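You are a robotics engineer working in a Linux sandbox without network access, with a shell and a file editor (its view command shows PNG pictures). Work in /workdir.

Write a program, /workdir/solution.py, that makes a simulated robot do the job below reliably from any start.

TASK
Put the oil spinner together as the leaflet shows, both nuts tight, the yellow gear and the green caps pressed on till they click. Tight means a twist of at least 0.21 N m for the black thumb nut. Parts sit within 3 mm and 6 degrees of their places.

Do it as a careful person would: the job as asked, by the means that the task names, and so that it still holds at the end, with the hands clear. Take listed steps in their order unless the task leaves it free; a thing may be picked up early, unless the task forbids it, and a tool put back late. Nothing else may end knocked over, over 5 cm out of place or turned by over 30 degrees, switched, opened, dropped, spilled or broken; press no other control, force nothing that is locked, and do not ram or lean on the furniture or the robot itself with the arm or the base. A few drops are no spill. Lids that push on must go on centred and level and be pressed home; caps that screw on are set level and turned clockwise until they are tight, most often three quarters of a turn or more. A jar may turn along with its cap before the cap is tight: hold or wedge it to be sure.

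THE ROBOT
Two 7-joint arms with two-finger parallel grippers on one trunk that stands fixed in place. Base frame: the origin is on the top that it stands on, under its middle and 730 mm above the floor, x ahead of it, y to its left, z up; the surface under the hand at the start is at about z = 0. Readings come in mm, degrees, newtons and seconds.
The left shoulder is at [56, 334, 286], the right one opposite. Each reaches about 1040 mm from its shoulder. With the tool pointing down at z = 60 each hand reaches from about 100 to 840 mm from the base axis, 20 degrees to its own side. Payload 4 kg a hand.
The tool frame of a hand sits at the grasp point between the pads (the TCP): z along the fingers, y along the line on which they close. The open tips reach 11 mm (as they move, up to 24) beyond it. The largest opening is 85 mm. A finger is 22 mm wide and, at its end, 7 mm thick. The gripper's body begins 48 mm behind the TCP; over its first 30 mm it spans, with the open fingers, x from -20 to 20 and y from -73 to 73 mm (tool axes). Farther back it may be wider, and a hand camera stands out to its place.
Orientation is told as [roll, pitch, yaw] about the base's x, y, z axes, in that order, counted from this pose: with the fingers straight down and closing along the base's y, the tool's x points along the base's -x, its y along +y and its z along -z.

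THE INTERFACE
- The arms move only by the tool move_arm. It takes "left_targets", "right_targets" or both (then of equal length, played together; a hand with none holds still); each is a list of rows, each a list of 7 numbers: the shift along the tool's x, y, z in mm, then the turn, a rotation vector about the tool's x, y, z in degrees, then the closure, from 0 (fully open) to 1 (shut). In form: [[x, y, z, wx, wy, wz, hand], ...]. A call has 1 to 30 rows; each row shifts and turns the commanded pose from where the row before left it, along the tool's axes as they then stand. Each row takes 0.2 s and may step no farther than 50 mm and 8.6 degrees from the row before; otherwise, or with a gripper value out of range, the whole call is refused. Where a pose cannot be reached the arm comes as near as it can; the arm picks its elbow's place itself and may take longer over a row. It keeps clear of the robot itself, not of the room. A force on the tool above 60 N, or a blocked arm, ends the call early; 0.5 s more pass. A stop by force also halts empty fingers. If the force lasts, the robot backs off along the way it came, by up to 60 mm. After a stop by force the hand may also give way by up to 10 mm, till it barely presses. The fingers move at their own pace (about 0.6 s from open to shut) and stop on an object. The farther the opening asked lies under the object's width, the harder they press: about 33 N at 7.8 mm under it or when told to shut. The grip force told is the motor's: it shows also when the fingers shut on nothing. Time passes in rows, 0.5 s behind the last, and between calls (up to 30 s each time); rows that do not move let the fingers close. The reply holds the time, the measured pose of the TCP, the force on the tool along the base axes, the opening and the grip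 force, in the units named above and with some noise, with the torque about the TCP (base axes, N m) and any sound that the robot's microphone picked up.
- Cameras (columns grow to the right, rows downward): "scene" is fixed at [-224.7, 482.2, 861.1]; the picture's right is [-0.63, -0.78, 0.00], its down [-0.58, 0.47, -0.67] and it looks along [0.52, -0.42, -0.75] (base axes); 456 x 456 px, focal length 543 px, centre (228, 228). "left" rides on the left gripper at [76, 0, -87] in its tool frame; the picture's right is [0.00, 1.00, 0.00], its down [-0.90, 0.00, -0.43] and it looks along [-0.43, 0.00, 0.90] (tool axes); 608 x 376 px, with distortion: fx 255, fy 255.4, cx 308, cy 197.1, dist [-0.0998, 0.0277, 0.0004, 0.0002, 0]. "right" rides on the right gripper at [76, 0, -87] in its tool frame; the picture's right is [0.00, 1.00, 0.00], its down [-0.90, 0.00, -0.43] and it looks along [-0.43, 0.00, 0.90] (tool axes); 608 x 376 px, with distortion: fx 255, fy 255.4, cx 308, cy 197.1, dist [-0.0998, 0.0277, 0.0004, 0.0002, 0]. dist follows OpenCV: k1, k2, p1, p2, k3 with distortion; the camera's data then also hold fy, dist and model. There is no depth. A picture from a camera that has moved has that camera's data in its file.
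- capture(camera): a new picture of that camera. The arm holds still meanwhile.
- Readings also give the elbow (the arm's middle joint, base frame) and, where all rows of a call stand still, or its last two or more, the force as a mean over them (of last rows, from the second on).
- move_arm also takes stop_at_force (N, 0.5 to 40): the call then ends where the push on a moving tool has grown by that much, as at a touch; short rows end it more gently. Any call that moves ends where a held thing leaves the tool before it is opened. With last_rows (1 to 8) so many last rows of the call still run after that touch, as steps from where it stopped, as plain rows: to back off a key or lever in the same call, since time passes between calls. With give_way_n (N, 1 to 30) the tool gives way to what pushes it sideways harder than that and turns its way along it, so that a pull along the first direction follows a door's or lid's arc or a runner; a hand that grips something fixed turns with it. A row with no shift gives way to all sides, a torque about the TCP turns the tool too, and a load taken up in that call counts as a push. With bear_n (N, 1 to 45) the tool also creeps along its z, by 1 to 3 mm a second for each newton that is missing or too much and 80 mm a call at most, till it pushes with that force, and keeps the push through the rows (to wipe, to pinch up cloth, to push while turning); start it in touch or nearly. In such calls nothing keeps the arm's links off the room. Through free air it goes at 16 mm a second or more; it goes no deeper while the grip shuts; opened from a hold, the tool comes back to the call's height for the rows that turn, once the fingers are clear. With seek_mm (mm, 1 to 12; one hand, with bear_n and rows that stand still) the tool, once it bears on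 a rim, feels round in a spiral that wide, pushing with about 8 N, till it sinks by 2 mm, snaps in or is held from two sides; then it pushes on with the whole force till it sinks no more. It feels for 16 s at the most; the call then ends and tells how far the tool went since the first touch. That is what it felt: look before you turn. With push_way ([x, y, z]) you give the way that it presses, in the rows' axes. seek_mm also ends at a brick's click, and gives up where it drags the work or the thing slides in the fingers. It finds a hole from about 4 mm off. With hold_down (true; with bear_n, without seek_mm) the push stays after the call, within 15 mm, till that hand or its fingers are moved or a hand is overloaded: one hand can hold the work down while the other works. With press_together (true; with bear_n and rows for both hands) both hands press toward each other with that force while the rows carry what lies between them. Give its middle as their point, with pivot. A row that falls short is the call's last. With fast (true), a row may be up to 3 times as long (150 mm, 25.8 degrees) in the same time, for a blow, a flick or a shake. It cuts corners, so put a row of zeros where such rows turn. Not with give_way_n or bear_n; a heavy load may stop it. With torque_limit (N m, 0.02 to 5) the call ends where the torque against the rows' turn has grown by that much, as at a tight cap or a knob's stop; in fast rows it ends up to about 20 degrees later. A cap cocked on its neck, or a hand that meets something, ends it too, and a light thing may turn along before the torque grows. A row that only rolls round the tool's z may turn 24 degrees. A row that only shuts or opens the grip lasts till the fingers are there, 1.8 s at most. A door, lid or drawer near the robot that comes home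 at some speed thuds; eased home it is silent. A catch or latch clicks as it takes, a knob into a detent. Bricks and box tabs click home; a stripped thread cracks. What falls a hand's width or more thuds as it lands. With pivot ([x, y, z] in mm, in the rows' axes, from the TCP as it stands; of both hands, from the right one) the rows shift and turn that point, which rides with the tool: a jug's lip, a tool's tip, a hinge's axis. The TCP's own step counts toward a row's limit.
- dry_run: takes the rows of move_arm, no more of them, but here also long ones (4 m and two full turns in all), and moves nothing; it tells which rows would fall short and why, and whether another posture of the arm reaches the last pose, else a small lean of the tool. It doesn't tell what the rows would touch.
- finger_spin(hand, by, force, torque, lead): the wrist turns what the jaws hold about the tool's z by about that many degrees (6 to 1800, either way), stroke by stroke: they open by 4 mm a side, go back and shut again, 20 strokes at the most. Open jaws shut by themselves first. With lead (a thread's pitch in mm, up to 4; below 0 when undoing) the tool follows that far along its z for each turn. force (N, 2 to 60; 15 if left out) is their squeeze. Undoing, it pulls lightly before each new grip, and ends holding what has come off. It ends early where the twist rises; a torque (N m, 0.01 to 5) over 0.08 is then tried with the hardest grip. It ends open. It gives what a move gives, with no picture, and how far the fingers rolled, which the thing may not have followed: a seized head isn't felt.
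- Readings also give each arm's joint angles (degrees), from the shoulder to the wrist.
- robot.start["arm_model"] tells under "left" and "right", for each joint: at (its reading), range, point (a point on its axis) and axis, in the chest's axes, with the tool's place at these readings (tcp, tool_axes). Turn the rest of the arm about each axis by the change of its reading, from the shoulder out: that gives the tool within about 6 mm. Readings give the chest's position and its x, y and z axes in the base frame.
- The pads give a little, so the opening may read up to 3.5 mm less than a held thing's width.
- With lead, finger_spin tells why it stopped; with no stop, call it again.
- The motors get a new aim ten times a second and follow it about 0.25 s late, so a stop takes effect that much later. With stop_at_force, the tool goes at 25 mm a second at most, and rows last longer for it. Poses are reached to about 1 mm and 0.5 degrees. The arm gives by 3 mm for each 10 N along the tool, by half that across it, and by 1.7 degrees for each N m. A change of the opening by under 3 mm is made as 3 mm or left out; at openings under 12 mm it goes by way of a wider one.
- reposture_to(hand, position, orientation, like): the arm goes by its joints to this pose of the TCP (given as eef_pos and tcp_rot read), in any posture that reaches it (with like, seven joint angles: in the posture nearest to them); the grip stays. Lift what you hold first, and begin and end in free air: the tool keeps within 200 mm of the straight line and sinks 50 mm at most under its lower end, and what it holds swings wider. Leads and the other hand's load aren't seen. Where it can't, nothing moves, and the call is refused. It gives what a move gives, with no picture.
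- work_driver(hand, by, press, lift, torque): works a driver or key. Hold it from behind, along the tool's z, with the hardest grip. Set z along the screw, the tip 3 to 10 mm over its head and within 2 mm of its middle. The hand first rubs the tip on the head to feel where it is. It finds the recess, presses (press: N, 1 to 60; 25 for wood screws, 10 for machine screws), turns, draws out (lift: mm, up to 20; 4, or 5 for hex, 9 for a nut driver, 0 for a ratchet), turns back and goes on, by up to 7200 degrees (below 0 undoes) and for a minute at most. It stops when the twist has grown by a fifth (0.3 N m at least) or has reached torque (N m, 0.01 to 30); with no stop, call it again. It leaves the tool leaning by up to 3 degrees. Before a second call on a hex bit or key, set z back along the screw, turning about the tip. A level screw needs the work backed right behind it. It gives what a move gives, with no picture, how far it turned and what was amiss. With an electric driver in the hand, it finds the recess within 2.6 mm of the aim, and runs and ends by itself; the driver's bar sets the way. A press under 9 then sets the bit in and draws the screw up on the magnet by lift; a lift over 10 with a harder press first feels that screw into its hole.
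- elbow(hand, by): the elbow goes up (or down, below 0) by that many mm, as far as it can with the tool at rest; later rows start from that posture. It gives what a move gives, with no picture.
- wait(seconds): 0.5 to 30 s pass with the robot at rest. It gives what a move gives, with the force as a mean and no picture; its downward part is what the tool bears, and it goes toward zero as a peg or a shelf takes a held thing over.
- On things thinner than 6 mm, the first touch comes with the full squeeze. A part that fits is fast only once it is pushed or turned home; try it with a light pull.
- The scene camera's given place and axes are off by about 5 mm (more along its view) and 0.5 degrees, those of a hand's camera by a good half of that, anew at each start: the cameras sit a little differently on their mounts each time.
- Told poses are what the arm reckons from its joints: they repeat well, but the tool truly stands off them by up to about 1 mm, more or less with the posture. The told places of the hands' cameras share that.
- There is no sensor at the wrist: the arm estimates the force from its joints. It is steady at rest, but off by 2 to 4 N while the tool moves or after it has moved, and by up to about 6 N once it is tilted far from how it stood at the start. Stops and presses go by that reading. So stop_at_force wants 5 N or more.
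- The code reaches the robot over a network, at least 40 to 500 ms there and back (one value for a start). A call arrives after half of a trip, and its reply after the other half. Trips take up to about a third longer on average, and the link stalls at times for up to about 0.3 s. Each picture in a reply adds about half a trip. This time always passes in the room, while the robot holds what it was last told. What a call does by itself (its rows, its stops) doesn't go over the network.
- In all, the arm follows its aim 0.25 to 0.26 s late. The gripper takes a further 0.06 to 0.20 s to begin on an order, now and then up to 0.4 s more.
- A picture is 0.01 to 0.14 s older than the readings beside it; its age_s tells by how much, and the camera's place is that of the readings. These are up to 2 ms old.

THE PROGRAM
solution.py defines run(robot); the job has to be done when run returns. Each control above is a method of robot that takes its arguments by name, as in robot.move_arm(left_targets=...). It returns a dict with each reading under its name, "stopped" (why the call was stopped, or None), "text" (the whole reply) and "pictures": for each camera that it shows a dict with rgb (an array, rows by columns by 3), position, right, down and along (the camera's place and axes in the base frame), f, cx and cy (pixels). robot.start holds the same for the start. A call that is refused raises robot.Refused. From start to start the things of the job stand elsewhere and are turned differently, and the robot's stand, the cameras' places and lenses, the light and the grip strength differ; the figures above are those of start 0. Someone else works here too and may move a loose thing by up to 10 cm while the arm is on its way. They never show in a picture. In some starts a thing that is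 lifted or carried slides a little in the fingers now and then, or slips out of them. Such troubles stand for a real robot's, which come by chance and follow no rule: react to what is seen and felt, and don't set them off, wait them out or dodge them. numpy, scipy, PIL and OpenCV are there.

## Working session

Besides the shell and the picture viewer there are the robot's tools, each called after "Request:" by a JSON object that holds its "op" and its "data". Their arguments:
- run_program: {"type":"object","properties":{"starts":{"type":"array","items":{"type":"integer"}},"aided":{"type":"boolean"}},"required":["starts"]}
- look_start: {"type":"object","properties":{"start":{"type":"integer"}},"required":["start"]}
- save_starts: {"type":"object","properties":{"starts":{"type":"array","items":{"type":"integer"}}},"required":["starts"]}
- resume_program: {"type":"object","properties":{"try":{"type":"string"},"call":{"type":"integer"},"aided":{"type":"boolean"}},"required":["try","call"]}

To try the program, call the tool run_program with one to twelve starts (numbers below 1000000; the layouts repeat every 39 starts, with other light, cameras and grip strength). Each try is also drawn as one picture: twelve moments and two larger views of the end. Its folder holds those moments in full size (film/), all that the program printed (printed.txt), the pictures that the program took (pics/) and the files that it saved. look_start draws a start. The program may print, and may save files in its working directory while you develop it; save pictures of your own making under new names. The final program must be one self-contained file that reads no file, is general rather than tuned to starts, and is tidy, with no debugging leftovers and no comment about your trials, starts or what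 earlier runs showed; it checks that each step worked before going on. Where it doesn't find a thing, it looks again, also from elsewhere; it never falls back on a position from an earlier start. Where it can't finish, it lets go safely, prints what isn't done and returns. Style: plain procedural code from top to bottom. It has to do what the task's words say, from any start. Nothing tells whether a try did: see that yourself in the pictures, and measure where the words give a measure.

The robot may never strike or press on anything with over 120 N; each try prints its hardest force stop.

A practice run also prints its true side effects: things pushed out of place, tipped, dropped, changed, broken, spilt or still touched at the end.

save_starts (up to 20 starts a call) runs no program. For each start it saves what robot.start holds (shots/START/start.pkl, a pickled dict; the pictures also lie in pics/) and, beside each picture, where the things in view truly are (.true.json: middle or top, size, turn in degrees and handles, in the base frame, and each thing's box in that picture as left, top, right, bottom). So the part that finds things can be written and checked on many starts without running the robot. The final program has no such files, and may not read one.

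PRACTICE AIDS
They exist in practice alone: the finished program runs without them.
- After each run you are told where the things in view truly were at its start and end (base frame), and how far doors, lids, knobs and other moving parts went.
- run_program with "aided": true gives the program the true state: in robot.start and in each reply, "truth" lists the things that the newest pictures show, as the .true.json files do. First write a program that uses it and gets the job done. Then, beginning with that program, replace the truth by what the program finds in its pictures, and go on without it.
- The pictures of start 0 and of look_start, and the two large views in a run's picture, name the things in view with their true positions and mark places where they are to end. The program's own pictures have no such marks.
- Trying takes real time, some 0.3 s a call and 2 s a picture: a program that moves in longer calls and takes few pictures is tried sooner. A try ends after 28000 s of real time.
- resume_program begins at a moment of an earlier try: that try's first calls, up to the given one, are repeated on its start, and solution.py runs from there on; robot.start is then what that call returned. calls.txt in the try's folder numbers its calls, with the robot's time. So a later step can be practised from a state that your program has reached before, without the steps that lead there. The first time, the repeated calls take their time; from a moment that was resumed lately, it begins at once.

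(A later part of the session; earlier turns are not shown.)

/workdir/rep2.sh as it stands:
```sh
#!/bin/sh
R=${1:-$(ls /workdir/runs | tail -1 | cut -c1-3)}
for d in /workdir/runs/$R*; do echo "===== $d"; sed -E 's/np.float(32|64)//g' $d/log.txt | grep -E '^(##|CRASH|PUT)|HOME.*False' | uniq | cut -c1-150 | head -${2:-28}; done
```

```bash
cd /workdir; cat src/p5*.py
```

```text
# ---------------------------------------------------------------- measuring with the hand that works

IN_HAND = np.array([1.5, 0.4, 2.5, 0.2, 2.0, 0.2])    # how far a held part may have slid and turned, in tool axes
CLEAR = 0.36                                          # the least support of a part that is really there


def lose(thing):
    thing["lost"] = True
    raise Trouble(f"the {NAMES[thing['kind']]} is not where it was")


def nearest_hands(pose):
    """The hands in the order in which they suit a place: the nearer first, and rather the one that is at work."""
    return sorted(HANDS, key=lambda hand: apart(pose, make_pose(state[hand]["shoulder"])) + 200 * state[hand]["parked"])


def views_from(hand, poses):
    views = []
    for pose in poses:
        if pose is not None:
            travel(hand, pose)
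            set_fingers(hand, 85)
            views.append(look(hand))
    return views


def look_round(pose, heights):
    """Views of a place from three sides, or as many as a hand can: as low and as steep as there is room for."""
    best, stands = (HANDS[0], []), [(height, 100) for height in heights]
    stands += [(height, 0.7 * (height + 60 - pose[2, 3])) for height in heights[-2:]]
    for (height, aside), hand in product(stands, nearest_hands(pose)):
        poses = [view_pose(hand, np.append(pose[:2, 3], height), yaw_of(tool(hand)) + yaw, aside) for yaw in (0, 120, 240)]
        sides = {round(yaw_of(view) / 60) % 6: view for view in poses if view is not None}
        best = (hand, list(sides.values())) if len(sides) > len(best[1]) + (aside > 100 and len(best[1]) > 1) else best
        if len(sides) == 3:
            break
    return best


def calibrate(hand):
    """Finds how the hand's camera really sits, from views round one of the long parts and those near it."""
    for thing in (the("bridge"), the("base")):
        if state[hand]["calibrated"] or (the("base") if thing["step"] else thing)["lost"]:
            continue
        top = carry(thing["pose"], [0, 0, 38 if thing["kind"] == "bridge" else 100])
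        poses = [view_pose(hand, top + height * UP, yaw) for yaw, height in ((0, 110), (120, 110), (240, 110), (60, 230))]
        if sum(pose is not None for pose in poses) >= 3:
            views = views_from(hand, poses)
            group = [part for part in things if not part["lost"] and apart(part["pose"], thing["pose"]) < 260]
            before, mount = [part["pose"] for part in group], state[hand]["mount"]
            for part in group:
                if not part["step"]:
                    search_fit(views, part, 6)
            refine_fit(views, group, hand=hand, widths=(6, 6, 4, 3, 2, 1.5, 1, 1))
            for part, pose in zip(group, before):
                part["pose"] = pose
            if thing["support"] < CLEAR:
                state[hand]["mount"] = mount
                lose(the("base") if thing["step"] else thing)
            state[hand]["calibrated"] = True


def place_thing(thing, pose):
    """Gives a part a new pose; what is mounted on it moves along."""
    move = pose @ np.linalg.inv(thing["pose"])
    for part in things:
        if part is thing or part["step"] and thing["kind"] in ("base", part["step"]["on"]):
            part["pose"] = move @ part["pose"]


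def measure(views, thing, within):
    """Fits a standing part to new pictures."""
    before = thing["pose"]
    fit_near(views, thing, within)
    found, thing["pose"] = thing["pose"], before
    if thing["kind"] in LONG and not any(part["step"] and thing["kind"] in ("base", part["kind"]) for part in things):
        found = right_way_round(views, thing["kind"], found)
    if thing["support"] < CLEAR:
        lose(the("base") if thing["step"] else thing)
    place_thing(thing, found)


def examine(thing, sure=False):
    """Looks how a part lies at about its place; it is lost if it is not there, or unseen and unsure.

    A large round part may be perched high on others, so the hand keeps well above it.
    """
    kind, pose = thing["kind"], thing["pose"]
    top = carry(pose, part_points(kind))[:, 2].max()
    hand, poses = look_round(pose, [HIGH_VIEW] if kind in RIMMED else [top + 60, top + 130, max(top + 180, HIGH_VIEW)])
    thing["lost"] = bool(poses) or not sure
    if poses:
        calibrate(hand)
        views = views_from(hand, poses)
        fit = how_it_lies(views, kind, pose)
        middle = middle_of(kind, fit["pose"])
        taken = any(hidden_by(SHAPES[near["kind"]], near["pose"], middle[None], middle + UP, 0)[0]
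                    for near in things if not near["lost"] and not near["step"])
        least = CLEAR if kind in LARGE and fit["pose"][2, 3] == pose[2, 3] else 0.48
        least += 0.12 * (state["clutter"][cells(middle)] > 0 and not sure and kind not in RIMMED)
        if fit["support"] > least and has_its_colour(views, fit) and not taken:
            place_thing(thing, fit["pose"])
            thing["lost"] = False


def inspect(hand, x):
    """Measures the spinner from both of its sides, at a place along it; by the other hand if this one can't."""
    base = the("base")
    point = carry(base["pose"], [np.clip(x, -70, 70), 0, 215])
    for looker in (hand, other(hand)):
        poses = [view_pose(looker, point, yaw_of(base["pose"]) + side) for side in (90, -90)]
        poses = [pose for pose in poses if pose is not None]
        if poses:
            break
    else:
        raise Trouble("no hand can look at the spinner")
    calibrate(looker)
    poses.sort(key=lambda pose: abs(round_shoulder(looker, pose)[3] - wrist_roll(looker)))
    views = views_from(looker, poses)
    measure(views, base, 5)
    if the("bridge")["step"]:
        measure(views, the("bridge"), 2)
    state["inspected by"] = hand
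    return views


def on_peg(views, thing, step):
    """Whether the pictures show a part on its peg; if so, it gets its pose there, at home or still above."""
    seat, kind, fits = seat_pose(step), step["kind"], []
    colour, height, radius, least = ("black", 26, 16, 0.75) if kind == "lid" else (*FACES[kind][:3], 0.32)
    face = [turn("z", angle) @ [0.7 * min(radius, 30), 0, height] for angle in range(0, 360, 30)]
    before = thing["pose"]
    for above in (0, 6, 12):
        thing["pose"] = level_pose(*seat[:2, 3], step["seat"] + above, yaw_of(before if kind == "crank" else seat))
        refine_fit(views, [thing], np.array([2, 2, 3, FIXED, FIXED, 5]))
        coloured = colour_at(views, colour, thing["pose"], face) > least
        if coloured and thing["support"] > CLEAR and apart(thing["pose"], seat) < 2.8:
            fits.append((thing["support"] - 0.005 * above, thing["pose"]))
    thing["pose"] = before
    if fits:
        pose = max(fits, key=lambda fit: fit[0])[1]
        play = (2.8 if kind in ("bush", "nut") + PRESSED else 1.5) + 0.3 * state["whim"]
        height = pose[2, 3] if pose[2, 3] > step["seat"] + play else step["seat"]
        thing["pose"] = level_pose(*seat[:2, 3], height, yaw_of(pose))
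    return bool(fits)


# ---------------------------------------------------------------- taking and setting down

def holding(hand):
    """Whether the fingers press on something as wide as the held part."""
    width = state["held"]["hold"]["width"]
    return max(width - 7.5, 1.5) < opening(hand) < width + 3.5 and state["reading"][hand + "_grasp_force"] > 6


def held_pose(hand):
    return tool(hand) @ state["held"]["hold"]["in_hand"]


def tool_at(pose):
    """The tool's pose with the held part at a pose."""
    return pose @ np.linalg.inv(state["held"]["hold"]["in_hand"])


def check_hold(hand, view):
    """Checks that the part still sits in the fingers as it was taken; a slide is allowed for."""
    thing = state["held"]
    thing["pose"] = held_pose(hand)
    if not holding(hand):
        raise Trouble(f"the {NAMES[thing['kind']]} has slipped from the fingers")
    fits, axes = [], tool(hand)[:3, :3]
    for slide in (0, 4, 8):
        thing["pose"] = make_pose(slide * axes[:, 2]) @ held_pose(hand)
        refine_fit([view], [thing], IN_HAND, axes, widths=(4, 2.5, 1.5, 1, 1))
        fits.append((thing["support"] - 0.005 * slide, thing["pose"]))
    support, thing["pose"] = max(fits, key=lambda fit: fit[0])
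    if support < CLEAR or (support < 0.5 and not has_its_colour([view], thing)):
        raise Trouble(f"the {NAMES[thing['kind']]} has shifted in the fingers")
    if np.linalg.norm(thing["pose"][:3, 3] - held_pose(hand)[:3, 3]) > 3:
        thing["hold"]["in_hand"] = np.linalg.inv(tool(hand)) @ thing["pose"]


def lower(hand, depth, step=1.5, force=6):
    """Goes straight down by a depth, or till something pushes back with a force; tells whether it did."""
    rows = rows_through(tool(hand), [shifted(tool(hand), z=-depth)], step)
    return bool(send_rows(hand, rows, stop_at_force=force)["stopped"])


def take(thing, way):
    hand, thing["pose"], in_hand = way["hand"], way["pose"], way["in_hand"].copy()
    above = shifted(thing["pose"] @ np.linalg.inv(in_hand), z=HOVER)
    roomy = not way["slack"] and crowding(above[None], hand_points(85), margins(height_map()))[0] < 5
    wake(hand, round_shoulder(hand, above)[3])
    if not roomy:
        set_fingers(hand, way["open"])
    travel(hand, above)
    if roomy:
        set_fingers(hand, 85)
    view = look(hand)
    if scan_edges(view, thing, 2):
        measure([view], thing, 6)
    grasp = thing["pose"] @ np.linalg.inv(in_hand)
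    set_fingers(hand, way["open"])
    settle(hand, shifted(grasp, z=HOVER))
    if lower(hand, HOVER - 3, 5.0, 12):
        lose(thing)
    settle(hand, grasp)
    set_fingers(hand, max(way["width"] - 9, 0))
    in_hand[[0, 2], 3] = (np.linalg.inv(tool(hand)) @ thing["pose"])[[0, 2], 3]
    thing["way"], thing["hold"], state["held"] = way, dict(way, in_hand=in_hand), thing
    if not holding(hand):
        let_go(hand)
        lose(thing)
    rise(hand, 30)
    check_hold(hand, look(hand))


def let_go(hand):
    thing = state["held"]
    thing["pose"] = held_pose(hand)
    set_fingers(hand, max(thing["hold"]["width"], opening(hand)) + 12)
    state["held"] = None
    rise(hand, 25)


def set_down(hand, pose):
    thing = state["held"]
    travel(hand, shifted(tool_at(pose), z=25))
    lower(hand, 35, 2.0)
    let_go(hand)
    thing["pose"] = level_pose(*(middle_of(thing["kind"], pose) if fallen(pose) else pose[:3, 3])[:2], 0, yaw_of(pose))


def move_to_spot(thing, step, ways, lean=0):
    """Takes a part in one of some ways to a free spot, and sets it down there at a lean."""
    if not ways:
        raise Trouble(f"no hand can take the {NAMES[thing['kind']]}")
    way, spot = way_to_spot(thing, step, ways, lean)
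    calibrate(way["hand"])
    take(thing, way)
    set_down(way["hand"], spot)
    if fallen(way["pose"]) or way["width"] != GRIPS[thing["kind"]][0]:
        examine(thing)
    if thing["lost"]:
        lose(thing)


def roll_back(thing, room):
    """Tips the bridge from its side onto its underside, by a push of the shut fingers against its upper edge."""
    pose, pushes = thing["pose"], []
    ahead = unit(-pose[:3, 2] * [1, 1, 0])
    for hand, x, yaw in product(HANDS, (-25, 26, -50, 80, -80), (90, -90)):
        tips = carry(pose, [x, 16 * np.sign(pose[2, 1]), 12]) - 9 * UP
        tools = np.array([make_pose(tips + far * ahead + finger_reach(0) * UP, tool_axes(yaw_of(pose) + yaw))
                          for far in (-18, 2, 22)])
        cost = rate_tools(hand, tools, 0, HOVER, room, 1.0).max() + abs(x) / 30 + state[hand]["parked"]
        if np.isfinite(cost) and gets_to(hand, shifted(tools[0], z=HOVER), hand_points(0), height_map()):
            pushes.append((cost, hand, tools))
    if not pushes:
        raise Trouble("no hand gets at the gear bridge")
    _, hand, tools = min(pushes, key=lambda push: push[0])
    wake(hand, round_shoulder(hand, tools[0])[3])
    set_fingers(hand, 0)
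    travel(hand, shifted(tools[0], z=HOVER))
    if not lower(hand, HOVER, 5.0, 12):
        send_rows(hand, rows_through(tool(hand), tools[-1:], 3.0), stop_at_force=12)
    rise(hand, HOVER)
    thing["pose"] = level_pose(*(pose[:3, 3] + 20 * ahead)[:2], 0, yaw_of(pose))
    examine(thing)
    if thing["lost"]:
        lose(thing)


def stand_up(thing, step):
    """Turns a fallen part upright, or onto its side if it is upside down; where there is no room, lays it elsewhere."""
    kind, lean, room = thing["kind"], lean_of(thing["pose"]), margins(height_map(thing))
    if kind == "bridge" and tipped(kind, lean):
        return roll_back(thing, room)
    goals = [0] + [90] * tipped(kind, lean) + [180] * (lean > 170)
    for vary, goal in product((list, cramped, partial(askew, thing)), goals):
        ways = open_ways(thing, vary(turning_holds(kind, lean, goal) + end_holds(kind, lean) * (goal == 90)), room)
        if ways:
            break
    move_to_spot(thing, step, ways, goal)


# ---------------------------------------------------------------- putting on

def bring_over(hand, step):
    """Carries the held part to just above its peg, and looks whether both are still as they were."""
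    thing = state["held"]
    seat = rate_seat(hand, step, thing["hold"], margins(height_map(thing)))
    if not np.isfinite(seat["cost"]):
        raise Trouble(f"the {hand} hand has no room at the {NAMES[thing['kind']]}'s seat")
    over = shifted(seat["pose"], z=step["top"] - step["seat"] + 8)
    travel(hand, tool_at(over))
    view = look(hand)
    check_hold(hand, view)
    base, before = the("base"), the("base")["pose"]
    refine_fit([view], [base], np.array([1, 1, FIXED, FIXED, FIXED, 0.3]))
    base["pose"] = before
    if base["support"] < CLEAR - 0.05:
        lose(base)
    settle(hand, tool_at(over))


def slide_on(hand, step, deep, enough):
    """Lowers the held part over its peg, feeling for the hole till it is so deep; it must get deep enough."""
    for force, seek in ((6, False), (10, True), (10, True), (10, False)):
        lower(hand, held_pose(hand)[2, 3] - step["seat"] + 5, 1.5, force)
        if seek and held_pose(hand)[2, 3] > deep:
            send_rows(hand, [[0] * 6] * 2, bear_n=10, seek_mm=4, push_way=(-UP @ tool(hand)[:3, :3]).tolist())
        if not holding(hand):
            raise Trouble(f"the {NAMES[step['kind']]} has slipped from the fingers")
        if held_pose(hand)[2, 3] < (enough if seek else deep):
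            return
    raise Trouble(f"the {NAMES[step['kind']]} does not go over its peg")


def screw_down(hand, thing, step):
    """Turns the nut between the fingers down its stud till it is tight."""
    over = tool(hand)[2, 3] - thing["pose"][2, 3]
    for _ in range(6):
        told = command("finger_spin", hand=hand, by=1800, force=20, torque=NUT_TWIST, lead=NUT_PITCH)["text"]
        thing["pose"][2, 3] = tool(hand)[2, 3] - over
        if "stopped:" in told or thing["pose"][2, 3] < step["seat"] - 9:
            break
    thing["fast"] = "rose to the torque" in told or "too hard" in told
    set_fingers(hand, seat_holds("nut")[0]["open"])
    rise(hand, 25)


def clicked():
    return "snap" in state["heard"] or "click" in state["heard"]


def put_on(thing, step):
    """Fetches a part, sets it on its peg and makes it fast if it is of that kind; tells which hand did so."""
    for _ in range(3):
        room, seat_room = margins(height_map(thing)), margins(height_map(thing, STEPS.index(step)))
        way = way_to_seat(step, thing["pose"], room, seat_room)
        if np.isfinite(way["cost"]) and (step["kind"] != "bridge" or abs(way["in_hand"][0, 3]) < 40):
            break
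        move_to_spot(thing, step, ways_to_move(thing, room))
    else:
        raise Trouble(f"no hand can bring the {NAMES[step['kind']]} to its seat")
    hand, thing["fast"] = way["hand"], False
    calibrate(hand)
    if state["inspected by"] != hand:
        inspect(hand, step["x"])
    take(thing, way)
    bring_over(hand, step)
    if step["kind"] == "nut":
        slide_on(hand, step, step["top"] - 5, step["top"] - 5)
        thing["pose"], state["held"] = held_pose(hand), None
        screw_down(hand, thing, step)
    elif step["kind"] in PRESSED:
        state["heard"] = ""
        slide_on(hand, step, step["top"] - 5, step["top"] - 4)
        lower(hand, 16, 1.0, PRESS)
        thing["fast"] = clicked()
        let_go(hand)
    else:
        slide_on(hand, step, step["seat"] + (1.4 if step["kind"] == "lid" else 3), step["seat"] + 9)
        let_go(hand)
    return hand


def make_fast(thing, step):
    """Tightens a nut, or presses a part home with the finger tips, that already sits on its peg."""
    ways = open_ways(thing, seat_holds(thing["kind"]), margins(height_map(thing)))
    if not ways:
        raise Trouble(f"no hand gets at the {NAMES[thing['kind']]}")
    hand, above = ways[0]["hand"], shifted(ways[0]["pose"] @ np.linalg.inv(ways[0]["in_hand"]), z=HOVER)
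    wake(hand, round_shoulder(hand, above)[3])
    set_fingers(hand, ways[0]["open"] if step["kind"] == "nut" else 0)
    travel(hand, above)
    settle(hand, above)
    if step["kind"] != "nut":
        state["heard"] = ""
        thing["fast"] = lower(hand, HOVER + 25, 1.0, PRESS) or clicked()
        rise(hand, 25)
    elif not lower(hand, HOVER - 1, 3.0, 12):
        screw_down(hand, thing, step)
    return hand


def do_step(step):
    """Does what is left to do of a step, and checks it."""
    thing = next(thing for thing in things if thing["kind"] == step["kind"] and not thing["step"])
    to_fasten = step["kind"] in PRESSED + ("nut",)
    for _ in range(4):
        if fallen(thing["pose"]):
            stand_up(thing, step)
    if fallen(thing["pose"]):
        raise Trouble(f"the {NAMES[step['kind']]} does not stay upright")
    if apart(thing["pose"], seat_pose(step)) > 3 or (thing["pose"][2, 3] != step["seat"] and not to_fasten):
        hand = put_on(thing, step)
    elif to_fasten:
        hand = make_fast(thing, step)
    else:
        hand = nearest_hands(thing["pose"])[0]
    if not on_peg(inspect(hand, step["x"]), thing, step):
        lose(thing)
    if thing["pose"][2, 3] != step["seat"] or (to_fasten and not thing["fast"]):
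        raise Trouble(f"the {NAMES[step['kind']]} is not home")
    thing["step"] = step


def clear_base():
    """Moves away the parts that the tub and lid would overhang."""
    for step in STEPS[2:]:
        for thing in things:
            if thing["kind"] == step["kind"] and apart(thing["pose"], seat_pose(STEPS[0])) < 200:
                rooms = [margins(height_map(thing, done)) for done in (0, STEPS.index(step))]
                now, later = (ways_to_move(thing, room) for room in rooms)
                overhung = headroom(thing["pose"][None], part_points(thing["kind"]), rooms[1][2][0])[0] < -20
                if now and (overhung or not later or later[0]["cost"] > now[0]["cost"] + 4.5):
                    move_to_spot(thing, step, now)


def recover(step):
    """Brings the hand that worked back into free air, with its part set down on the table."""
    state["inspected by"] = None
    for hand in HANDS:
        thing = state["held"]
        if state[hand]["parked"]:
            continue
        if thing and holding(hand):
            thing["pose"], lean = held_pose(hand), lean_of(held_pose(hand))
            try:
                spot = way_to_spot(thing, step, [thing["way"]], 90 * round(lean / 90) * tipped(thing["kind"], lean))[1]
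            except Trouble:
                spot = thing["way"]["pose"]
            set_down(hand, spot)
            thing["lost"] = True
        elif thing:
            let_go(hand)
            thing.update(pose=level_pose(*thing["pose"][:2, 3], 0, yaw_of(thing["pose"])), lost=True)
        elif tool(hand)[2, 3] < 200:
            set_fingers(hand, max(state[hand]["opening"], opening(hand) + 8))
            rise(hand, 50)
```

Request:
{"op": "run_program", "data": {"starts": [312,313,314,315,316,317], "aided": true}}

```text
start 312: the program ran to its end; ended at 1629 s after 718 calls; force stops 0; side effects: none; picture: runs/044_start312/film.png
truly, at the start (base frame, mm): spinner base middle [312.0, 24.0, 77.0], turned -88.0 degrees; red rubber pad middle [222.0, -201.0, 5.0], turned 47.0 degrees; steel tub middle [297.0, 314.0, 37.0], turned 72.0 degrees; brass bush middle [201.0, -94.0, 5.0], turned -28.0 degrees; sieve basket middle [486.0, 345.0, 50.0], turned 106.0 degrees; clear lid middle [431.0, -299.0, 13.0], turned 8.0 degrees; blue gear bridge middle [409.0, 18.0, 19.0], turned -90.0 degrees; white gear middle [140.0, 57.0, 6.0], turned -161.0 degrees; orange crank wheel middle [200.0, -327.0, 23.0], turned 20.0 degrees; small yellow gear middle [492.0, 64.0, 12.0], turned -114.0 degrees; black thumb nut middle [153.0, 178.0, 8.0], turned -109.0 degrees; black thumb nut middle [452.0, 196.0, 8.0], turned -67.0 degrees; green axle cap middle [218.0, 117.0, 9.0], turned -2.0 degrees; green axle cap middle [498.0, -91.0, 9.0], turned 94.0 degrees; leaflet middle [634.0, 10.0, 133.0], turned -90.0 degrees
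truly, at the end (base frame, mm): spinner base middle [312.0, 24.0, 77.0], turned -88.0 degrees; steel tub middle [311.0, 53.0, 61.0], turned -19.0 degrees; sieve basket middle [311.0, 53.0, 100.0], turned 92.0 degrees; clear lid middle [311.0, 54.0, 105.0], turned 70.0 degrees; blue gear bridge middle [312.0, 25.0, 141.0], turned -88.0 degrees; white gear middle [312.0, 25.0, 140.0], turned -159.0 degrees; orange crank wheel middle [314.0, -25.0, 157.0], turned -89.0 degrees; small yellow gear middle [311.0, 54.0, 147.0], turned 155.0 degrees; black thumb nut middle [309.0, 145.0, 142.0], turned -153.0 degrees; black thumb nut middle [315.0, -97.0, 142.0], turned -93.0 degrees; green axle cap middle [314.0, -26.0, 156.0], turned -80.0 degrees; green axle cap middle [312.0, 24.0, 156.0], turned -155.0 degrees

start 313: the program ran to its end; ended at 1579 s after 612 calls; force stops 0; side effects: none; picture: runs/044_start313/film.png
truly, at the start (base frame, mm): spinner base middle [286.0, 187.0, 77.0], turned -86.0 degrees; red rubber pad middle [324.0, -52.0, 5.0], turned -48.0 degrees; steel tub middle [203.0, 516.0, 37.0], turned -113.0 degrees; brass bush middle [355.0, -146.0, 5.0], turned 141.0 degrees; sieve basket middle [554.0, 513.0, 50.0], turned 103.0 degrees; clear lid middle [509.0, -97.0, 13.0], turned 172.0 degrees; blue gear bridge middle [405.0, 322.0, 19.0], turned -86.0 degrees; white gear middle [167.0, 63.0, 6.0], turned 116.0 degrees; orange crank wheel middle [218.0, -27.0, 23.0], turned -76.0 degrees; small yellow gear middle [460.0, 21.0, 12.0], turned -84.0 degrees; black thumb nut middle [467.0, 382.0, 8.0], turned 82.0 degrees; black thumb nut middle [487.0, 201.0, 8.0], turned -128.0 degrees; green axle cap middle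 [486.0, 305.0, 9.0], turned 143.0 degrees; green axle cap middle [427.0, 129.0, 9.0], turned 117.0 degrees; pink fried cracker middle [346.0, -280.0, 38.0], turned -90.0 degrees; leaflet middle [634.0, 210.0, 133.0], turned -90.0 degrees
truly, at the end (base frame, mm): spinner base middle [286.0, 187.0, 77.0], turned -86.0 degrees; steel tub middle [284.0, 217.0, 61.0], turned -163.0 degrees; sieve basket middle [283.0, 216.0, 100.0], turned 62.0 degrees; clear lid middle [284.0, 216.0, 105.0], turned -168.0 degrees; blue gear bridge middle [286.0, 186.0, 141.0], turned -85.0 degrees; white gear middle [286.0, 185.0, 140.0], turned 106.0 degrees; orange crank wheel middle [290.0, 135.0, 157.0], turned -85.0 degrees; small yellow gear middle [283.0, 216.0, 147.0], turned -25.0 degrees; black thumb nut middle [294.0, 67.0, 142.0], turned -150.0 degrees; black thumb nut middle [277.0, 308.0, 142.0], turned -4.0 degrees; green axle cap middle [286.0, 185.0, 156.0], turned -127.0 degrees; green axle cap middle [290.0, 136.0, 156.0], turned 72.0 degrees

start 314: the program ran to its end; ended at 1492 s after 721 calls; force stops 0; side effects: none; picture: runs/044_start314/film.png
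truly, at the start (base frame, mm): spinner base middle [301.0, 66.0, 77.0], turned -89.0 degrees; red rubber pad middle [109.0, -168.0, 5.0], turned 165.0 degrees; steel tub middle [205.0, 358.0, 37.0], turned -14.0 degrees; brass bush middle [186.0, -111.0, 5.0], turned 51.0 degrees; sieve basket middle [381.0, 413.0, 50.0], turned 13.0 degrees; clear lid middle [480.0, -211.0, 13.0], turned 0.0 degrees; blue gear bridge middle [405.0, 92.0, 19.0], turned -88.0 degrees; white gear middle [193.0, -256.0, 6.0], turned 176.0 degrees; orange crank wheel middle [152.0, -15.0, 23.0], turned 39.0 degrees; small yellow gear middle [337.0, -186.0, 12.0], turned -133.0 degrees; black thumb nut middle [414.0, 306.0, 8.0], turned 107.0 degrees; black thumb nut middle [412.0, -88.0, 8.0], turned 41.0 degrees; green axle cap middle [197.0, 182.0, 9.0], turned 39.0 degrees; green axle cap middle [175.0, 65.0, 9.0], turned -2.0 degrees; short brown divider middle [432.0, -380.0, 27.0], turned -90.0 degrees; long cream divider middle [470.0, -380.0, 27.0], turned -90.0 degrees
truly, at the end (base frame, mm): spinner base middle [301.0, 66.0, 77.0], turned -89.0 degrees; steel tub middle [301.0, 95.0, 61.0], turned -48.0 degrees; sieve basket middle [301.0, 95.0, 100.0], turned -46.0 degrees; clear lid middle [301.0, 95.0, 105.0], turned 1.0 degrees; blue gear bridge middle [301.0, 67.0, 141.0], turned -89.0 degrees; white gear middle [302.0, 65.0, 140.0], turned -168.0 degrees; orange crank wheel middle [302.0, 15.0, 157.0], turned -89.0 degrees; small yellow gear middle [301.0, 95.0, 147.0], turned -149.0 degrees; black thumb nut middle [299.0, 187.0, 142.0], turned 55.0 degrees; black thumb nut middle [303.0, -55.0, 142.0], turned -2.0 degrees; green axle cap middle [301.0, 66.0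, 156.0], turned -37.0 degrees; green axle cap middle [302.0, 16.0, 156.0], turned -106.0 degrees

start 315: the program ran to its end; ended at 1543 s after 897 calls; force stops 0; side effects: none; picture: runs/044_start315/film.png
truly, at the start (base frame, mm): spinner base middle [309.0, 195.0, 77.0], turned -89.0 degrees; red rubber pad middle [167.0, -165.0, 5.0], turned -90.0 degrees; steel tub middle [233.0, 522.0, 37.0], turned -87.0 degrees; brass bush middle [109.0, 16.0, 5.0], turned 54.0 degrees; sieve basket middle [418.0, 503.0, 50.0], turned -124.0 degrees; clear lid middle [499.0, -101.0, 13.0], turned 168.0 degrees; blue gear bridge middle [420.0, 212.0, 19.0], turned -90.0 degrees; white gear middle [203.0, -13.0, 6.0], turned 74.0 degrees; orange crank wheel middle [314.0, -31.0, 23.0], turned -178.0 degrees; small yellow gear middle [451.0, 40.0, 12.0], turned -44.0 degrees; black thumb nut middle [193.0, 401.0, 8.0], turned 116.0 degrees; black thumb nut middle [486.0, 363.0, 8.0], turned 24.0 degrees; green axle cap middle [175.0, 216.0, 9.0], turned 175.0 degrees; green axle cap middle [161.0, 131.0, 9.0], turned -15.0 degrees; leaflet middle [634.0, 210.0, 133.0], turned -90.0 degrees; pink fried cracker middle [346.0, -280.0, 38.0], turned -90.0 degrees
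truly, at the end (base frame, mm): spinner base middle [308.0, 194.0, 77.0], turned -89.0 degrees; steel tub middle [308.0, 223.0, 61.0], turned 169.0 degrees; sieve basket middle [308.0, 224.0, 100.0], turned 172.0 degrees; clear lid middle [308.0, 223.0, 105.0], turned -176.0 degrees; blue gear bridge middle [308.0, 195.0, 141.0], turned -89.0 degrees; white gear middle [203.0, -13.0, 6.0], turned 74.0 degrees; orange crank wheel middle [310.0, -30.0, 23.0], turned 178.0 degrees; small yellow gear middle [441.0, -170.0, 12.0], turned -141.0 degrees; black thumb nut middle [193.0, 401.0, 8.0], turned 116.0 degrees; black thumb nut middle [551.0, 245.0, 11.0], turned 130.0 degrees; green axle cap middle [175.0, 216.0, 9.0], turned 175.0 degrees; green axle cap middle [161.0, 131.0, 9.0], turned -15.0 degrees

start 316: the program ran to its end; ended at 1605 s after 719 calls; force stops 0; side effects: none; picture: runs/044_start316/film.png
truly, at the start (base frame, mm): spinner base middle [302.0, 134.0, 77.0], turned -88.0 degrees; red rubber pad middle [279.0, -194.0, 5.0], turned -101.0 degrees; steel tub middle [186.0, 478.0, 37.0], turned 61.0 degrees; sieve basket middle [433.0, 475.0, 50.0], turned -39.0 degrees; clear lid middle [445.0, -160.0, 13.0], turned -90.0 degrees; blue gear bridge middle [405.0, 111.0, 19.0], turned -90.0 degrees; white gear middle [192.0, 210.0, 6.0], turned 122.0 degrees; orange crank wheel middle [251.0, -75.0, 23.0], turned 77.0 degrees; small yellow gear middle [459.0, 136.0, 12.0], turned -40.0 degrees; black thumb nut middle [491.0, 315.0, 8.0], turned -37.0 degrees; black thumb nut middle [206.0, 304.0, 8.0], turned -53.0 degrees; green axle cap middle [399.0, 299.0, 9.0], turned 140.0 degrees; green axle cap middle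 [485.0, 39.0, 9.0], turned -31.0 degrees; leaflet middle [634.0, 110.0, 133.0], turned -90.0 degrees; long cream divider middle [508.0, -380.0, 27.0], turned -90.0 degrees; long cream divider middle [470.0, -380.0, 27.0], turned -90.0 degrees
truly, at the end (base frame, mm): spinner base middle [303.0, 134.0, 77.0], turned -88.0 degrees; steel tub middle [302.0, 164.0, 61.0], turned 64.0 degrees; sieve basket middle [302.0, 163.0, 100.0], turned -83.0 degrees; clear lid middle [302.0, 163.0, 105.0], turned -73.0 degrees; blue gear bridge middle [303.0, 133.0, 141.0], turned -88.0 degrees; white gear middle [303.0, 132.0, 140.0], turned 49.0 degrees; orange crank wheel middle [305.0, 83.0, 157.0], turned -88.0 degrees; small yellow gear middle [302.0, 163.0, 147.0], turned 32.0 degrees; black thumb nut middle [306.0, 13.0, 142.0], turned -139.0 degrees; black thumb nut middle [299.0, 255.0, 142.0], turned -126.0 degrees; green axle cap middle [305.0, 82.0, 156.0], turned 69.0 degrees; green axle cap middle [303.0, 132.0, 156.0], turned -126.0 degrees

start 317: the program ran to its end; ended at 1896 s after 900 calls; force stops 0; side effects: none; picture: runs/044_start317/film.png
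truly, at the start (base frame, mm): spinner base middle [298.0, 309.0, 77.0], turned -84.0 degrees; red rubber pad middle [21.0, 182.0, 5.0], turned -81.0 degrees; steel tub middle [171.0, 597.0, 37.0], turned 103.0 degrees; brass bush middle [194.0, -2.0, 5.0], turned 176.0 degrees; sieve basket middle [338.0, 573.0, 50.0], turned -179.0 degrees; clear lid middle [490.0, 31.0, 13.0], turned -4.0 degrees; blue gear bridge middle [405.0, 311.0, 19.0], turned -90.0 degrees; white gear middle [160.0, 241.0, 6.0], turned -141.0 degrees; orange crank wheel middle [229.0, -88.0, 23.0], turned -81.0 degrees; small yellow gear middle [251.0, 8.0, 12.0], turned -124.0 degrees; black thumb nut middle [152.0, 371.0, 8.0], turned 162.0 degrees; black thumb nut middle [460.0, 339.0, 8.0], turned 58.0 degrees; green axle cap middle [178.0, 460.0, 9.0], turned -133.0 degrees; green axle cap middle [382.0, 125.0, 9.0], turned 173.0 degrees; leaflet middle [609.0, 369.0, 133.0], turned -89.0 degrees; pink fried cracker middle [346.0, -180.0, 38.0], turned -90.0 degrees
truly, at the end (base frame, mm): spinner base middle [298.0, 309.0, 77.0], turned -84.0 degrees; steel tub middle [295.0, 337.0, 61.0], turned 74.0 degrees; sieve basket middle [294.0, 337.0, 100.0], turned 135.0 degrees; clear lid middle [294.0, 338.0, 105.0], turned 29.0 degrees; blue gear bridge middle [297.0, 309.0, 141.0], turned -84.0 degrees; white gear middle [297.0, 308.0, 140.0], turned -121.0 degrees; orange crank wheel middle [302.0, 258.0, 157.0], turned -84.0 degrees; small yellow gear middle [294.0, 337.0, 147.0], turned 16.0 degrees; black thumb nut middle [311.0, 188.0, 142.0], turned -136.0 degrees; black thumb nut middle [285.0, 429.0, 142.0], turned -161.0 degrees; green axle cap middle [297.0, 308.0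, 156.0], turned 104.0 degrees; green axle cap middle [302.0, 258.0, 156.0], turned 133.0 degrees
```

```bash
cd /workdir; ./rep2.sh "" 26 | grep -v "^PUT.*lean 0" | cut -c1-135; cat runs/044_start315/printed.txt | tail -30
```

```text
===== /workdir/runs/044_start312
## sieve basket: the sieve basket is not where it was
## LIES basket 3 lean 0 sup 0.70 ev 154 col -1.00 [464.0, 299.0, 0.0] [([464.0, 298.0], 0.0, 108.0, 0)]
## LIES bridge 3 lean 0 sup 0.68 ev 204 col 0.95 [420.0, -179.0, 0.0] [([420.0, -179.0], 0.0, 89.0, 0)]
## The oil spinner is together.
## rss 565 cpu 91
===== /workdir/runs/044_start313
## The oil spinner is together.
## rss 484 cpu 54
===== /workdir/runs/044_start314
## steel tub: the steel tub is not home
## The oil spinner is together.
## rss 581 cpu 64
===== /workdir/runs/044_start315
## brass bush: the brass bush is not where it was
## LIES bush 3 lean 0 sup 0.76 ev 70 col 0.97 [101.0, 19.0, -0.0] [([100.0, 19.0], 0.0, 72.0, 0)]
## brass bush: the left hand did not arrive (stopped in row 4 (left hand): the held thing left the tool; the commanded pose is now the 
## LIES bush 3 lean 0 sup 0.74 ev 65 col 0.98 [190.0, -136.0, -0.0] [([190.0, -135.0], 0.0, 76.0, 0)]
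## gear bridge: the left hand did not arrive (out of reach)
## gear bridge: the left hand did not arrive (stopped in row 29 (left hand): the held thing left the tool; the commanded pose is now th
## LIES bridge 3 lean 0 sup 0.68 ev 200 col 0.94 [395.0, 403.0, 0.0] [([395.0, 402.0], 0.0, -159.0, 0)]
## thumb nut: the thumb nut is not where it was
## LIES nut 3 lean 45 sup 0.20 ev -34 col 0.00 [414.0, 270.0, 5.0] [([529.0, 279.0], 3.0, 146.0, 0)]
## LIES nut 3 lean 90 sup 0.41 ev -7 col 0.00 [445.0, -149.0, 13.0] [([567.0, 277.0], 3.0, 141.0, 0)]
## LIES nut 3 lean 45 sup 0.17 ev -58 col 0.00 [56.0, -57.0, 5.0] [([193.0, 401.0], 0.0, 116.0, 0)]
## LIES nut 3 lean 45 sup 0.26 ev -42 col 0.33 [66.0, -16.0, 5.0] [([193.0, 401.0], 0.0, 116.0, 0)]
## thumb nut: the thumb nut cannot be found
## LIES nut 3 lean 90 sup 0.36 ev -24 col 0.05 [578.0, 324.0, 14.0] [([569.0, 316.0], 3.0, 132.0, 0)]
## LIES nut 3 lean 45 sup 0.17 ev -38 col 0.01 [272.0, 33.0, 5.0] [([551.0, 245.0], 3.0, 130.0, 0)]
## LIES nut 3 lean 45 sup 0.18 ev -57 col 0.00 [48.0, -58.0, 5.0] [([193.0, 401.0], 0.0, 116.0, 0)]
## LIES nut 3 lean 45 sup 0.25 ev -43 col 0.32 [64.0, -8.0, 5.0] [([193.0, 401.0], 0.0, 116.0, 0)]
## LIES nut 3 lean 45 sup 0.16 ev -62 col 0.00 [57.0, 74.0, 5.0] [([193.0, 401.0], 0.0, 116.0, 0)]
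## thumb nut: the thumb nut cannot be found
## LIES nut 3 lean 0 sup 0.61 ev 40 col 0.95 [551.0, 245.0, 0.0] [([551.0, 245.0], 3.0, 130.0, 0)]
## thumb nut: no hand can take the thumb nut
## Not put on: thumb nut, thumb nut, yellow gear, white gear, crank wheel, green cap, green cap
## rss 556 cpu 166
===== /workdir/runs/044_start316
## LIES bridge 3 lean 0 sup 0.69 ev 197 col 0.94 [421.0, -61.0, 0.0] [([420.0, -61.0], 0.0, 92.0, 0)]
## gear bridge: the left hand did not arrive (stopped in row 4 (left hand): the held thing left the tool; the commanded pose is now the
## LIES bridge 3 lean 0 sup 0.68 ev 190 col 0.94 [420.0, -63.0, -0.0] [([419.0, -63.0], 0.0, 92.0, 0)]
## The oil spinner is together.
## rss 498 cpu 116
===== /workdir/runs/044_start317
## red pad: the right hand did not arrive (out of reach)
## gear bridge: the gear bridge is not where it was
## LIES bridge 3 lean 0 sup 0.64 ev 145 col 0.68 [392.0, 339.0, 0.0] [([393.0, 339.0], 0.0, -90.0, 0)]
## LIES bridge 3 lean 115 sup 0.20 ev -108 col 0.07 [446.0, 218.0, 20.0] [([427.0, 253.0], 0.0, 71.0, 4)]
## gear bridge: the gear bridge is not where it was
## LIES bridge 3 lean 4 sup 0.66 ev 186 col 0.90 [426.0, 252.0, 9.0] [([427.0, 253.0], 0.0, 71.0, 4)]
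## LIES bridge 3 lean 0 sup 0.64 ev 154 col 0.95 [491.0, 11.0, 0.0] [([492.0, 10.0], 0.0, -150.0, 0)]
## thumb nut: the left hand did not arrive (stopped in row 3 (left hand): the held thing left the tool; the commanded pose is now the m
## LIES nut 3 lean 0 sup 0.61 ev 40 col 0.89 [203.0, 85.0, -0.0] [([203.0, 85.0], 0.0, -84.0, 0)]
## The oil spinner is together.
## rss 710 cpu 188
```

View /workdir/runs/044_start315/film.png

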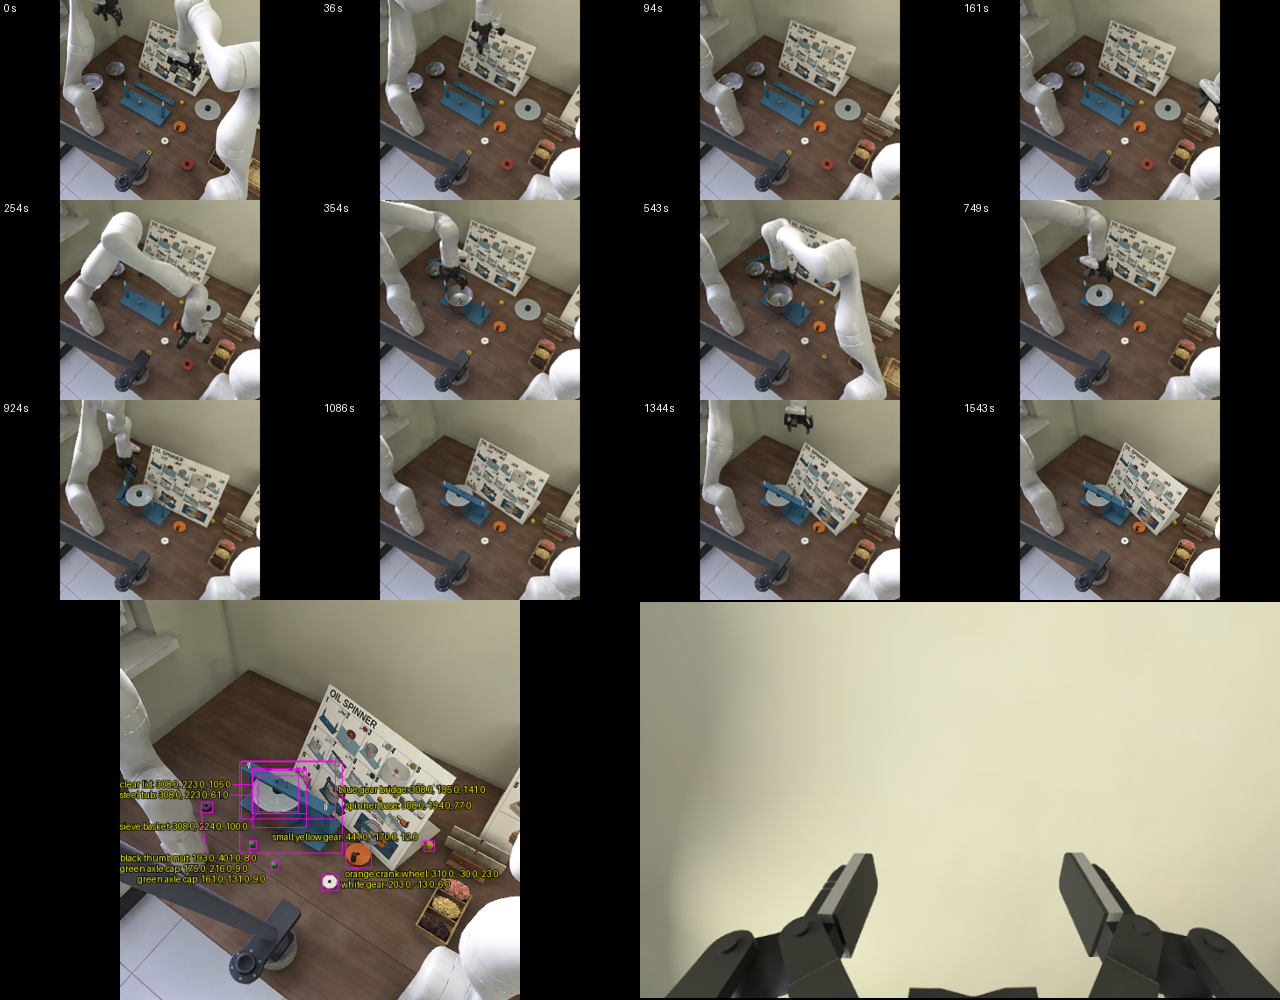

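```bash
cd /workdir; cat runs/044_start315/printed.txt | tail -30; python3 t22.py runs/044*; cat t22.py; ls runs/044_start315 runs/044_start315/film; grep -n "" runs/044_start315/log.txt | sed -n '1,200p' | cut -c1-170 | grep -n -i -A12 "bridge" | head -120
```

```text
runs/044_start315 leaflet 465 481 views_from left [333.8, 195.8, 214.9] [635. 210. 133.] [561. 288. 133.] -120.0
runs/044_start315 leaflet 577 586 take left [482.7, 363.2, 77.9] [474.  66. 133.] [490.  76. 133.] -90.0
runs/044_start315 leaflet 600 603 views_from left [427.6, 295.9, 76.3] [490.  76. 133.] [512.  77. 133.] -96.0
runs/044_start315 leaflet 677 729 views_from left [465.7, 346.6, 282.6] [512.  77. 133.] [491. 124. 133.] -105.0
runs/044_start315 leaflet 740 743 views_from left [562.8, 339.3, 146.4] [491. 124. 133.] [506. 124. 133.] -108.0
runs/044_start315 leaflet 747 751 views_from left [590.1, 329.4, 145.9] [508. 124. 133.] [497.  99. 133.] -109.0
runs/044_start315 leaflet 751 755 views_from left [280.1, 35.0, 75.8] [497.  99. 133.] [466.  52. 133.] -104.0
from off import *
for run in sys.argv[1:]:
    if not os.path.exists(run+'/shots.pkl'): continue
    S=pickle.load(open(run+'/shots.pkl','rb')); last=[]
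    for s in S:
        for t in s['truth'] or []:
            if AB.get(t['name'],'leaf')=='leaf':
                c=np.array(t['centre']); m=sorted([e for e in last if e[2]==t['name'] and np.linalg.norm(e[0]-c)<(150 if t['name']=='leaflet' else 18)],key=lambda e:np.linalg.norm(e[0]-c))
                if not m: last.append([c,s['n'],t['name']]); continue
                e=m[0]
                if np.linalg.norm(c-e[0])>2.5: print(run,t['name'],e[1],s['n'],s['tag'],s['hand'],s['r'][s['hand']+'_eef_pos'],e[0],c,t['yaw'])
                e[:2]=c,s['n']
runs/044_start315:
calls.txt
film
film.png
log.txt
pics
printed.txt
shots.pkl
solution.py

runs/044_start315/film:
00_0s.png
01_36s.png
02_94s.png
03_161s.png
04_254s.png
05_354s.png
06_543s.png
07_749s.png
08_924s.png
09_1086s.png
10_1344s.png
11_1543s.png
2:2:LOCATE bridge 0.69 [415.0, 214.0, 0.0] -90 [([420.0, 212.0], 0.0, -90.0, 0)] [0.28, 0.11]
3-3:LOCATE lid 0.94 [496.0, -100.0, 0.0] 0 [([499.0, -101.0], 0.0, 168.0, 0)] [0.26, 0.11]
4-4:LOCATE basket 0.85 [415.0, 500.0, -0.0] 0 [([418.0, 503.0], 0.0, -124.0, 0)] [0.16, 0.1]
5-5:LOCATE tub 0.75 [227.0, 523.0, 0.0] 0 [([233.0, 522.0], 0.0, -87.0, 0)] [0.1, 0.09]
6-6:LOCATE pad 0.88 [167.0, -167.0, -0.0] 0 [([167.0, -165.0], 0.0, -90.0, 0)] [0.06, 0.06]
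7-7:LOCATE crank 0.61 [312.0, -31.0, -0.0] -178 [([314.0, -31.0], 0.0, -178.0, 0)] [0.11, 0.1]
8-8:LOCATE white 0.80 [201.0, -15.0, -0.0] 0 [([203.0, -13.0], 0.0, 74.0, 0)] [0.16, 0.12]
9-9:LOCATE bush 0.85 [107.0, 14.0, -0.0] 0 [([109.0, 16.0], 0.0, 54.0, 0)] [0.19, 0.13]
10-10:LOCATE yellow 0.68 [449.0, 39.0, -0.0] 0 [([451.0, 40.0], 0.0, -44.0, 0)] [0.32, 0.25]
11-11:LOCATE nut 0.68 [483.0, 364.0, -0.0] 0 [([486.0, 363.0], 0.0, 24.0, 0)] [0.63, 0.06]
12-12:LOCATE nut 0.63 [189.0, 401.0, 0.0] 0 [([193.0, 401.0], 0.0, 116.0, 0)] [0.09, 0.06]
13-13:LOCATE cap 0.82 [161.0, 128.0, -0.0] 0 [([161.0, 131.0], 0.0, -15.0, 0)] [0.69, 0.06]
14-14:LOCATE cap 0.69 [172.0, 215.0, -0.0] 0 [([175.0, 216.0], 0.0, 175.0, 0)] [0.13, 0.06]
15:15:TAKE bridge left cost 2.1 tilt 0 w 32 open 46.0
16-16:105 t203 lower/take l [420.1, 213.2, 28.1] F [0.2, 1.0, 0.5] op 46.4 0.0  
17-17:110 t207 set_fingers/take l [420.2, 213.6, 25.4] F [0.0, 1.4, 2.2] op 31.9 28.0  
18:18:     true-believed bridge [0.4 0.7 0.1] tilt 0
19-19:     seen-believed [(np.float64(0.7), [-0.0, -0.1, -0.4]), (np.float64(0.63), [1.7, -0.2, 3.1]), (np.float64(0.62), [1.2, -0.2, 3.6])] used [0. 0. 0.] col -1.00
20-20:PUT [564.0, 540.0, 0.0] lean 0
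21-21:117 t226 lower/set_down l [565.0, 540.4, 28.0] F [1.5, 0.8, -1.4] op 31.9 27.5 z=2.6 ['stopped in row 16 (left hand): FORCE']
22-22:118 t226 set_fingers/let_go l [564.5, 540.0, 28.1] F [1.4, 0.6, 1.0] op 44.3 0.0 z=2.7 
23-23:== STEP pad
24-24:   INSPECT left [([309.6, 195.1], -88.82, np.float64(0.7))]
25-25:TAKE pad left cost 0.3 tilt 0 w 56 open 70.0
26-26:138 t263 lower/take l [166.6, -163.7, 24.2] F [0.2, -0.3, 2.1] op 70.3 0.0  
27-27:143 t268 set_fingers/take l [166.4, -163.9, 21.9] F [-0.5, 0.6, 2.1] op 50.8 14.2  
28-28:     true-believed pad [-0.6  0.4  0.4] tilt 0
29-29:     seen-believed [(np.float64(0.57), [-1.1, -0.2, 0.3]), (np.float64(0.34), [-0.8, -0.2, 1.1]), (np.float64(0.33), [-0.6, -0.0, 9.0])] used [0. 0. 0.] col -1.00
30-30:     true-believed pad [-0.6  0.3  0.9] tilt 0
--
116:116:== STEP bridge
117:117:TAKE bridge left cost 0.6 tilt 0 w 32 open 46.0
118-118:467 t768 follow/settle l [533.0, 568.0, 77.2] F [1.5, 1.1, 0.9] op 46.0 0.0  ['left hand out of reach, approached as far as the arm can: row 22 (row 22: joint 7 at it
119:119:## gear bridge: the left hand did not arrive (out of reach)
120-120:468 t769 set_fingers/recover l [533.8, 566.5, 76.7] F [1.3, 0.8, 1.6] op 54.0 0.0  ['the left upper arm leant on something, up to 15 N']
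121-121:469 t771 follow/rise l [531.9, 566.4, 124.5] F [2.4, 1.0, 1.4] op 54.0 0.0  ['the left upper arm leant on something, up to 12 N']
122:122:== STEP bridge
123-123:   INSPECT left [([309.4, 195.4], -88.81, np.float64(0.68))]
124:124:TAKE bridge left cost 1.0 tilt 0 w 32 open 46.0
125-125:495 t827 lower/take l [533.7, 566.4, 28.5] F [1.3, 1.1, 1.7] op 46.0 0.2  
126-126:500 t832 set_fingers/take l [534.6, 566.1, 25.3] F [1.1, 0.8, 1.0] op 31.9 29.3  
127:127:     true-believed bridge [93.8  0.2 21. ] tilt 5
128-128:     seen-believed [(np.float64(0.58), [-0.6, -0.2, 0.7]), (np.float64(0.56), [-1.1, -0.3, 1.2]), (np.float64(0.34), [0.7, -0.3, 7.1])] used [0. 0. 0.] col -1.00
129-129:503 t840 follow/travel l [267.5, 296.5, 195.0] F [2.0, 0.4, 0.3] op 22.9 0.0 z=169.7 ['stopped in row 29 (left hand): the held thing left the tool; the commanded pose
130:130:## gear bridge: the left hand did not arrive (stopped in row 29 (left hand): the held thing left the tool; the commanded pose is now the measured one)
131-131:504 t841 set_fingers/let_go l [267.5, 296.6, 194.8] F [1.9, 0.1, 0.0] op 44.1 0.0 z=169.5 
132:132:LOCATE bridge 0.77 [395.0, 403.0, 0.0] -159 [([395.0, 402.0], 0.0, -159.0, 0)] [0.28, 0.11]
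133:133:## LIES bridge 3 lean 0 sup 0.68 ev 200 col 0.94 [395.0, 403.0, 0.0] [([395.0, 402.0], 0.0, -159.0, 0)]
134:134:== STEP bridge
135-135:   INSPECT left [([308.7, 194.8], -88.5, np.float64(0.67))]
136:136:TAKE bridge left cost 2.1 tilt 0 w 32 open 46.0
137-137:553 t937 lower/take l [395.0, 402.5, 28.6] F [1.7, 1.2, 1.1] op 46.4 0.1  
138-138:558 t941 set_fingers/take l [395.4, 402.8, 25.3] F [2.0, 1.7, 1.6] op 31.9 28.3  
139:139:     true-believed bridge [-0.9  0.3  0.4] tilt 0
140-140:     seen-believed [(np.float64(0.74), [-0.2, -0.8, -0.2]), (np.float64(0.74), [-0.2, -0.8, 0.2]), (np.float64(0.64), [-0.3, -0.7, 1.4])] used [0. 0. 0.] col -1.00
141:141:     true-believed bridge [ 0.7 -0.5  0.4] tilt 0
142-142:     seen-believed [(np.float64(0.69), [0.6, -0.4, 0.3]), (np.float64(0.68), [0.6, -0.4, 0.8]), (np.float64(0.58), [4.3, -0.4, 2.8])] used [0. 0. 0.] col -1.00
143-143:567 t957 lower/slide_on l [308.6, 195.1, 147.7] F [2.2, 0.5, -2.3] op 31.9 28.0 z=122.4 ['stopped in row 29 (left hand): FORCE']
144-144:568 t958 set_fingers/let_go l [308.7, 195.0, 147.7] F [2.1, 0.4, 0.5] op 44.3 0.1 z=122.4 
145-145:   INSPECT left [([308.9, 194.9], -88.53, np.float64(0.67))]
146:146:   HOME bridge True 122.0 [(np.float64(0.67), [-0.6, 0.6, 0.5]), (np.float64(0.65), [-0.6, 0.5, 0.6]), (np.float64(0.3), [0.7, -0.5, 9.2])] col 0.61 [([308.0, 195.0],
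147-147:== STEP nut
148-148:TAKE nut left cost 5.3 tilt 0 w 30 open 44.0
149-149:## thumb nut: the thumb nut is not where it was
150-150:LOCATE nut 0.12 [411.0, 278.0, -0.0] 0 [([529.0, 279.0], 3.0, 146.0, 0)] [0.08, 0.07]
151-151:## LIES nut 3 lean 45 sup 0.20 ev -34 col 0.00 [414.0, 270.0, 5.0] [([529.0, 279.0], 3.0, 146.0, 0)]
152-152:LOCATE nut 0.19 [445.0, -160.0, -0.0] 0 [([567.0, 277.0], 3.0, 141.0, 0)] [0.1, 0.08]
153-153:## LIES nut 3 lean 90 sup 0.41 ev -7 col 0.00 [445.0, -149.0, 13.0] [([567.0, 277.0], 3.0, 141.0, 0)]
154-154:## LIES nut 3 lean 45 sup 0.17 ev -58 col 0.00 [56.0, -57.0, 5.0] [([193.0, 401.0], 0.0, 116.0, 0)]
155-155:## LIES nut 3 lean 45 sup 0.26 ev -42 col 0.33 [66.0, -16.0, 5.0] [([193.0, 401.0], 0.0, 116.0, 0)]
156-156:## thumb nut: the thumb nut cannot be found
157-157:LOCATE nut 0.26 [570.0, 316.0, 0.0] 0 [([569.0, 316.0], 3.0, 132.0, 0)] [0.11, 0.09]
158-158:## LIES nut 3 lean 90 sup 0.36 ev -24 col 0.05 [578.0, 324.0, 14.0] [([569.0, 316.0], 3.0, 132.0, 0)]
```

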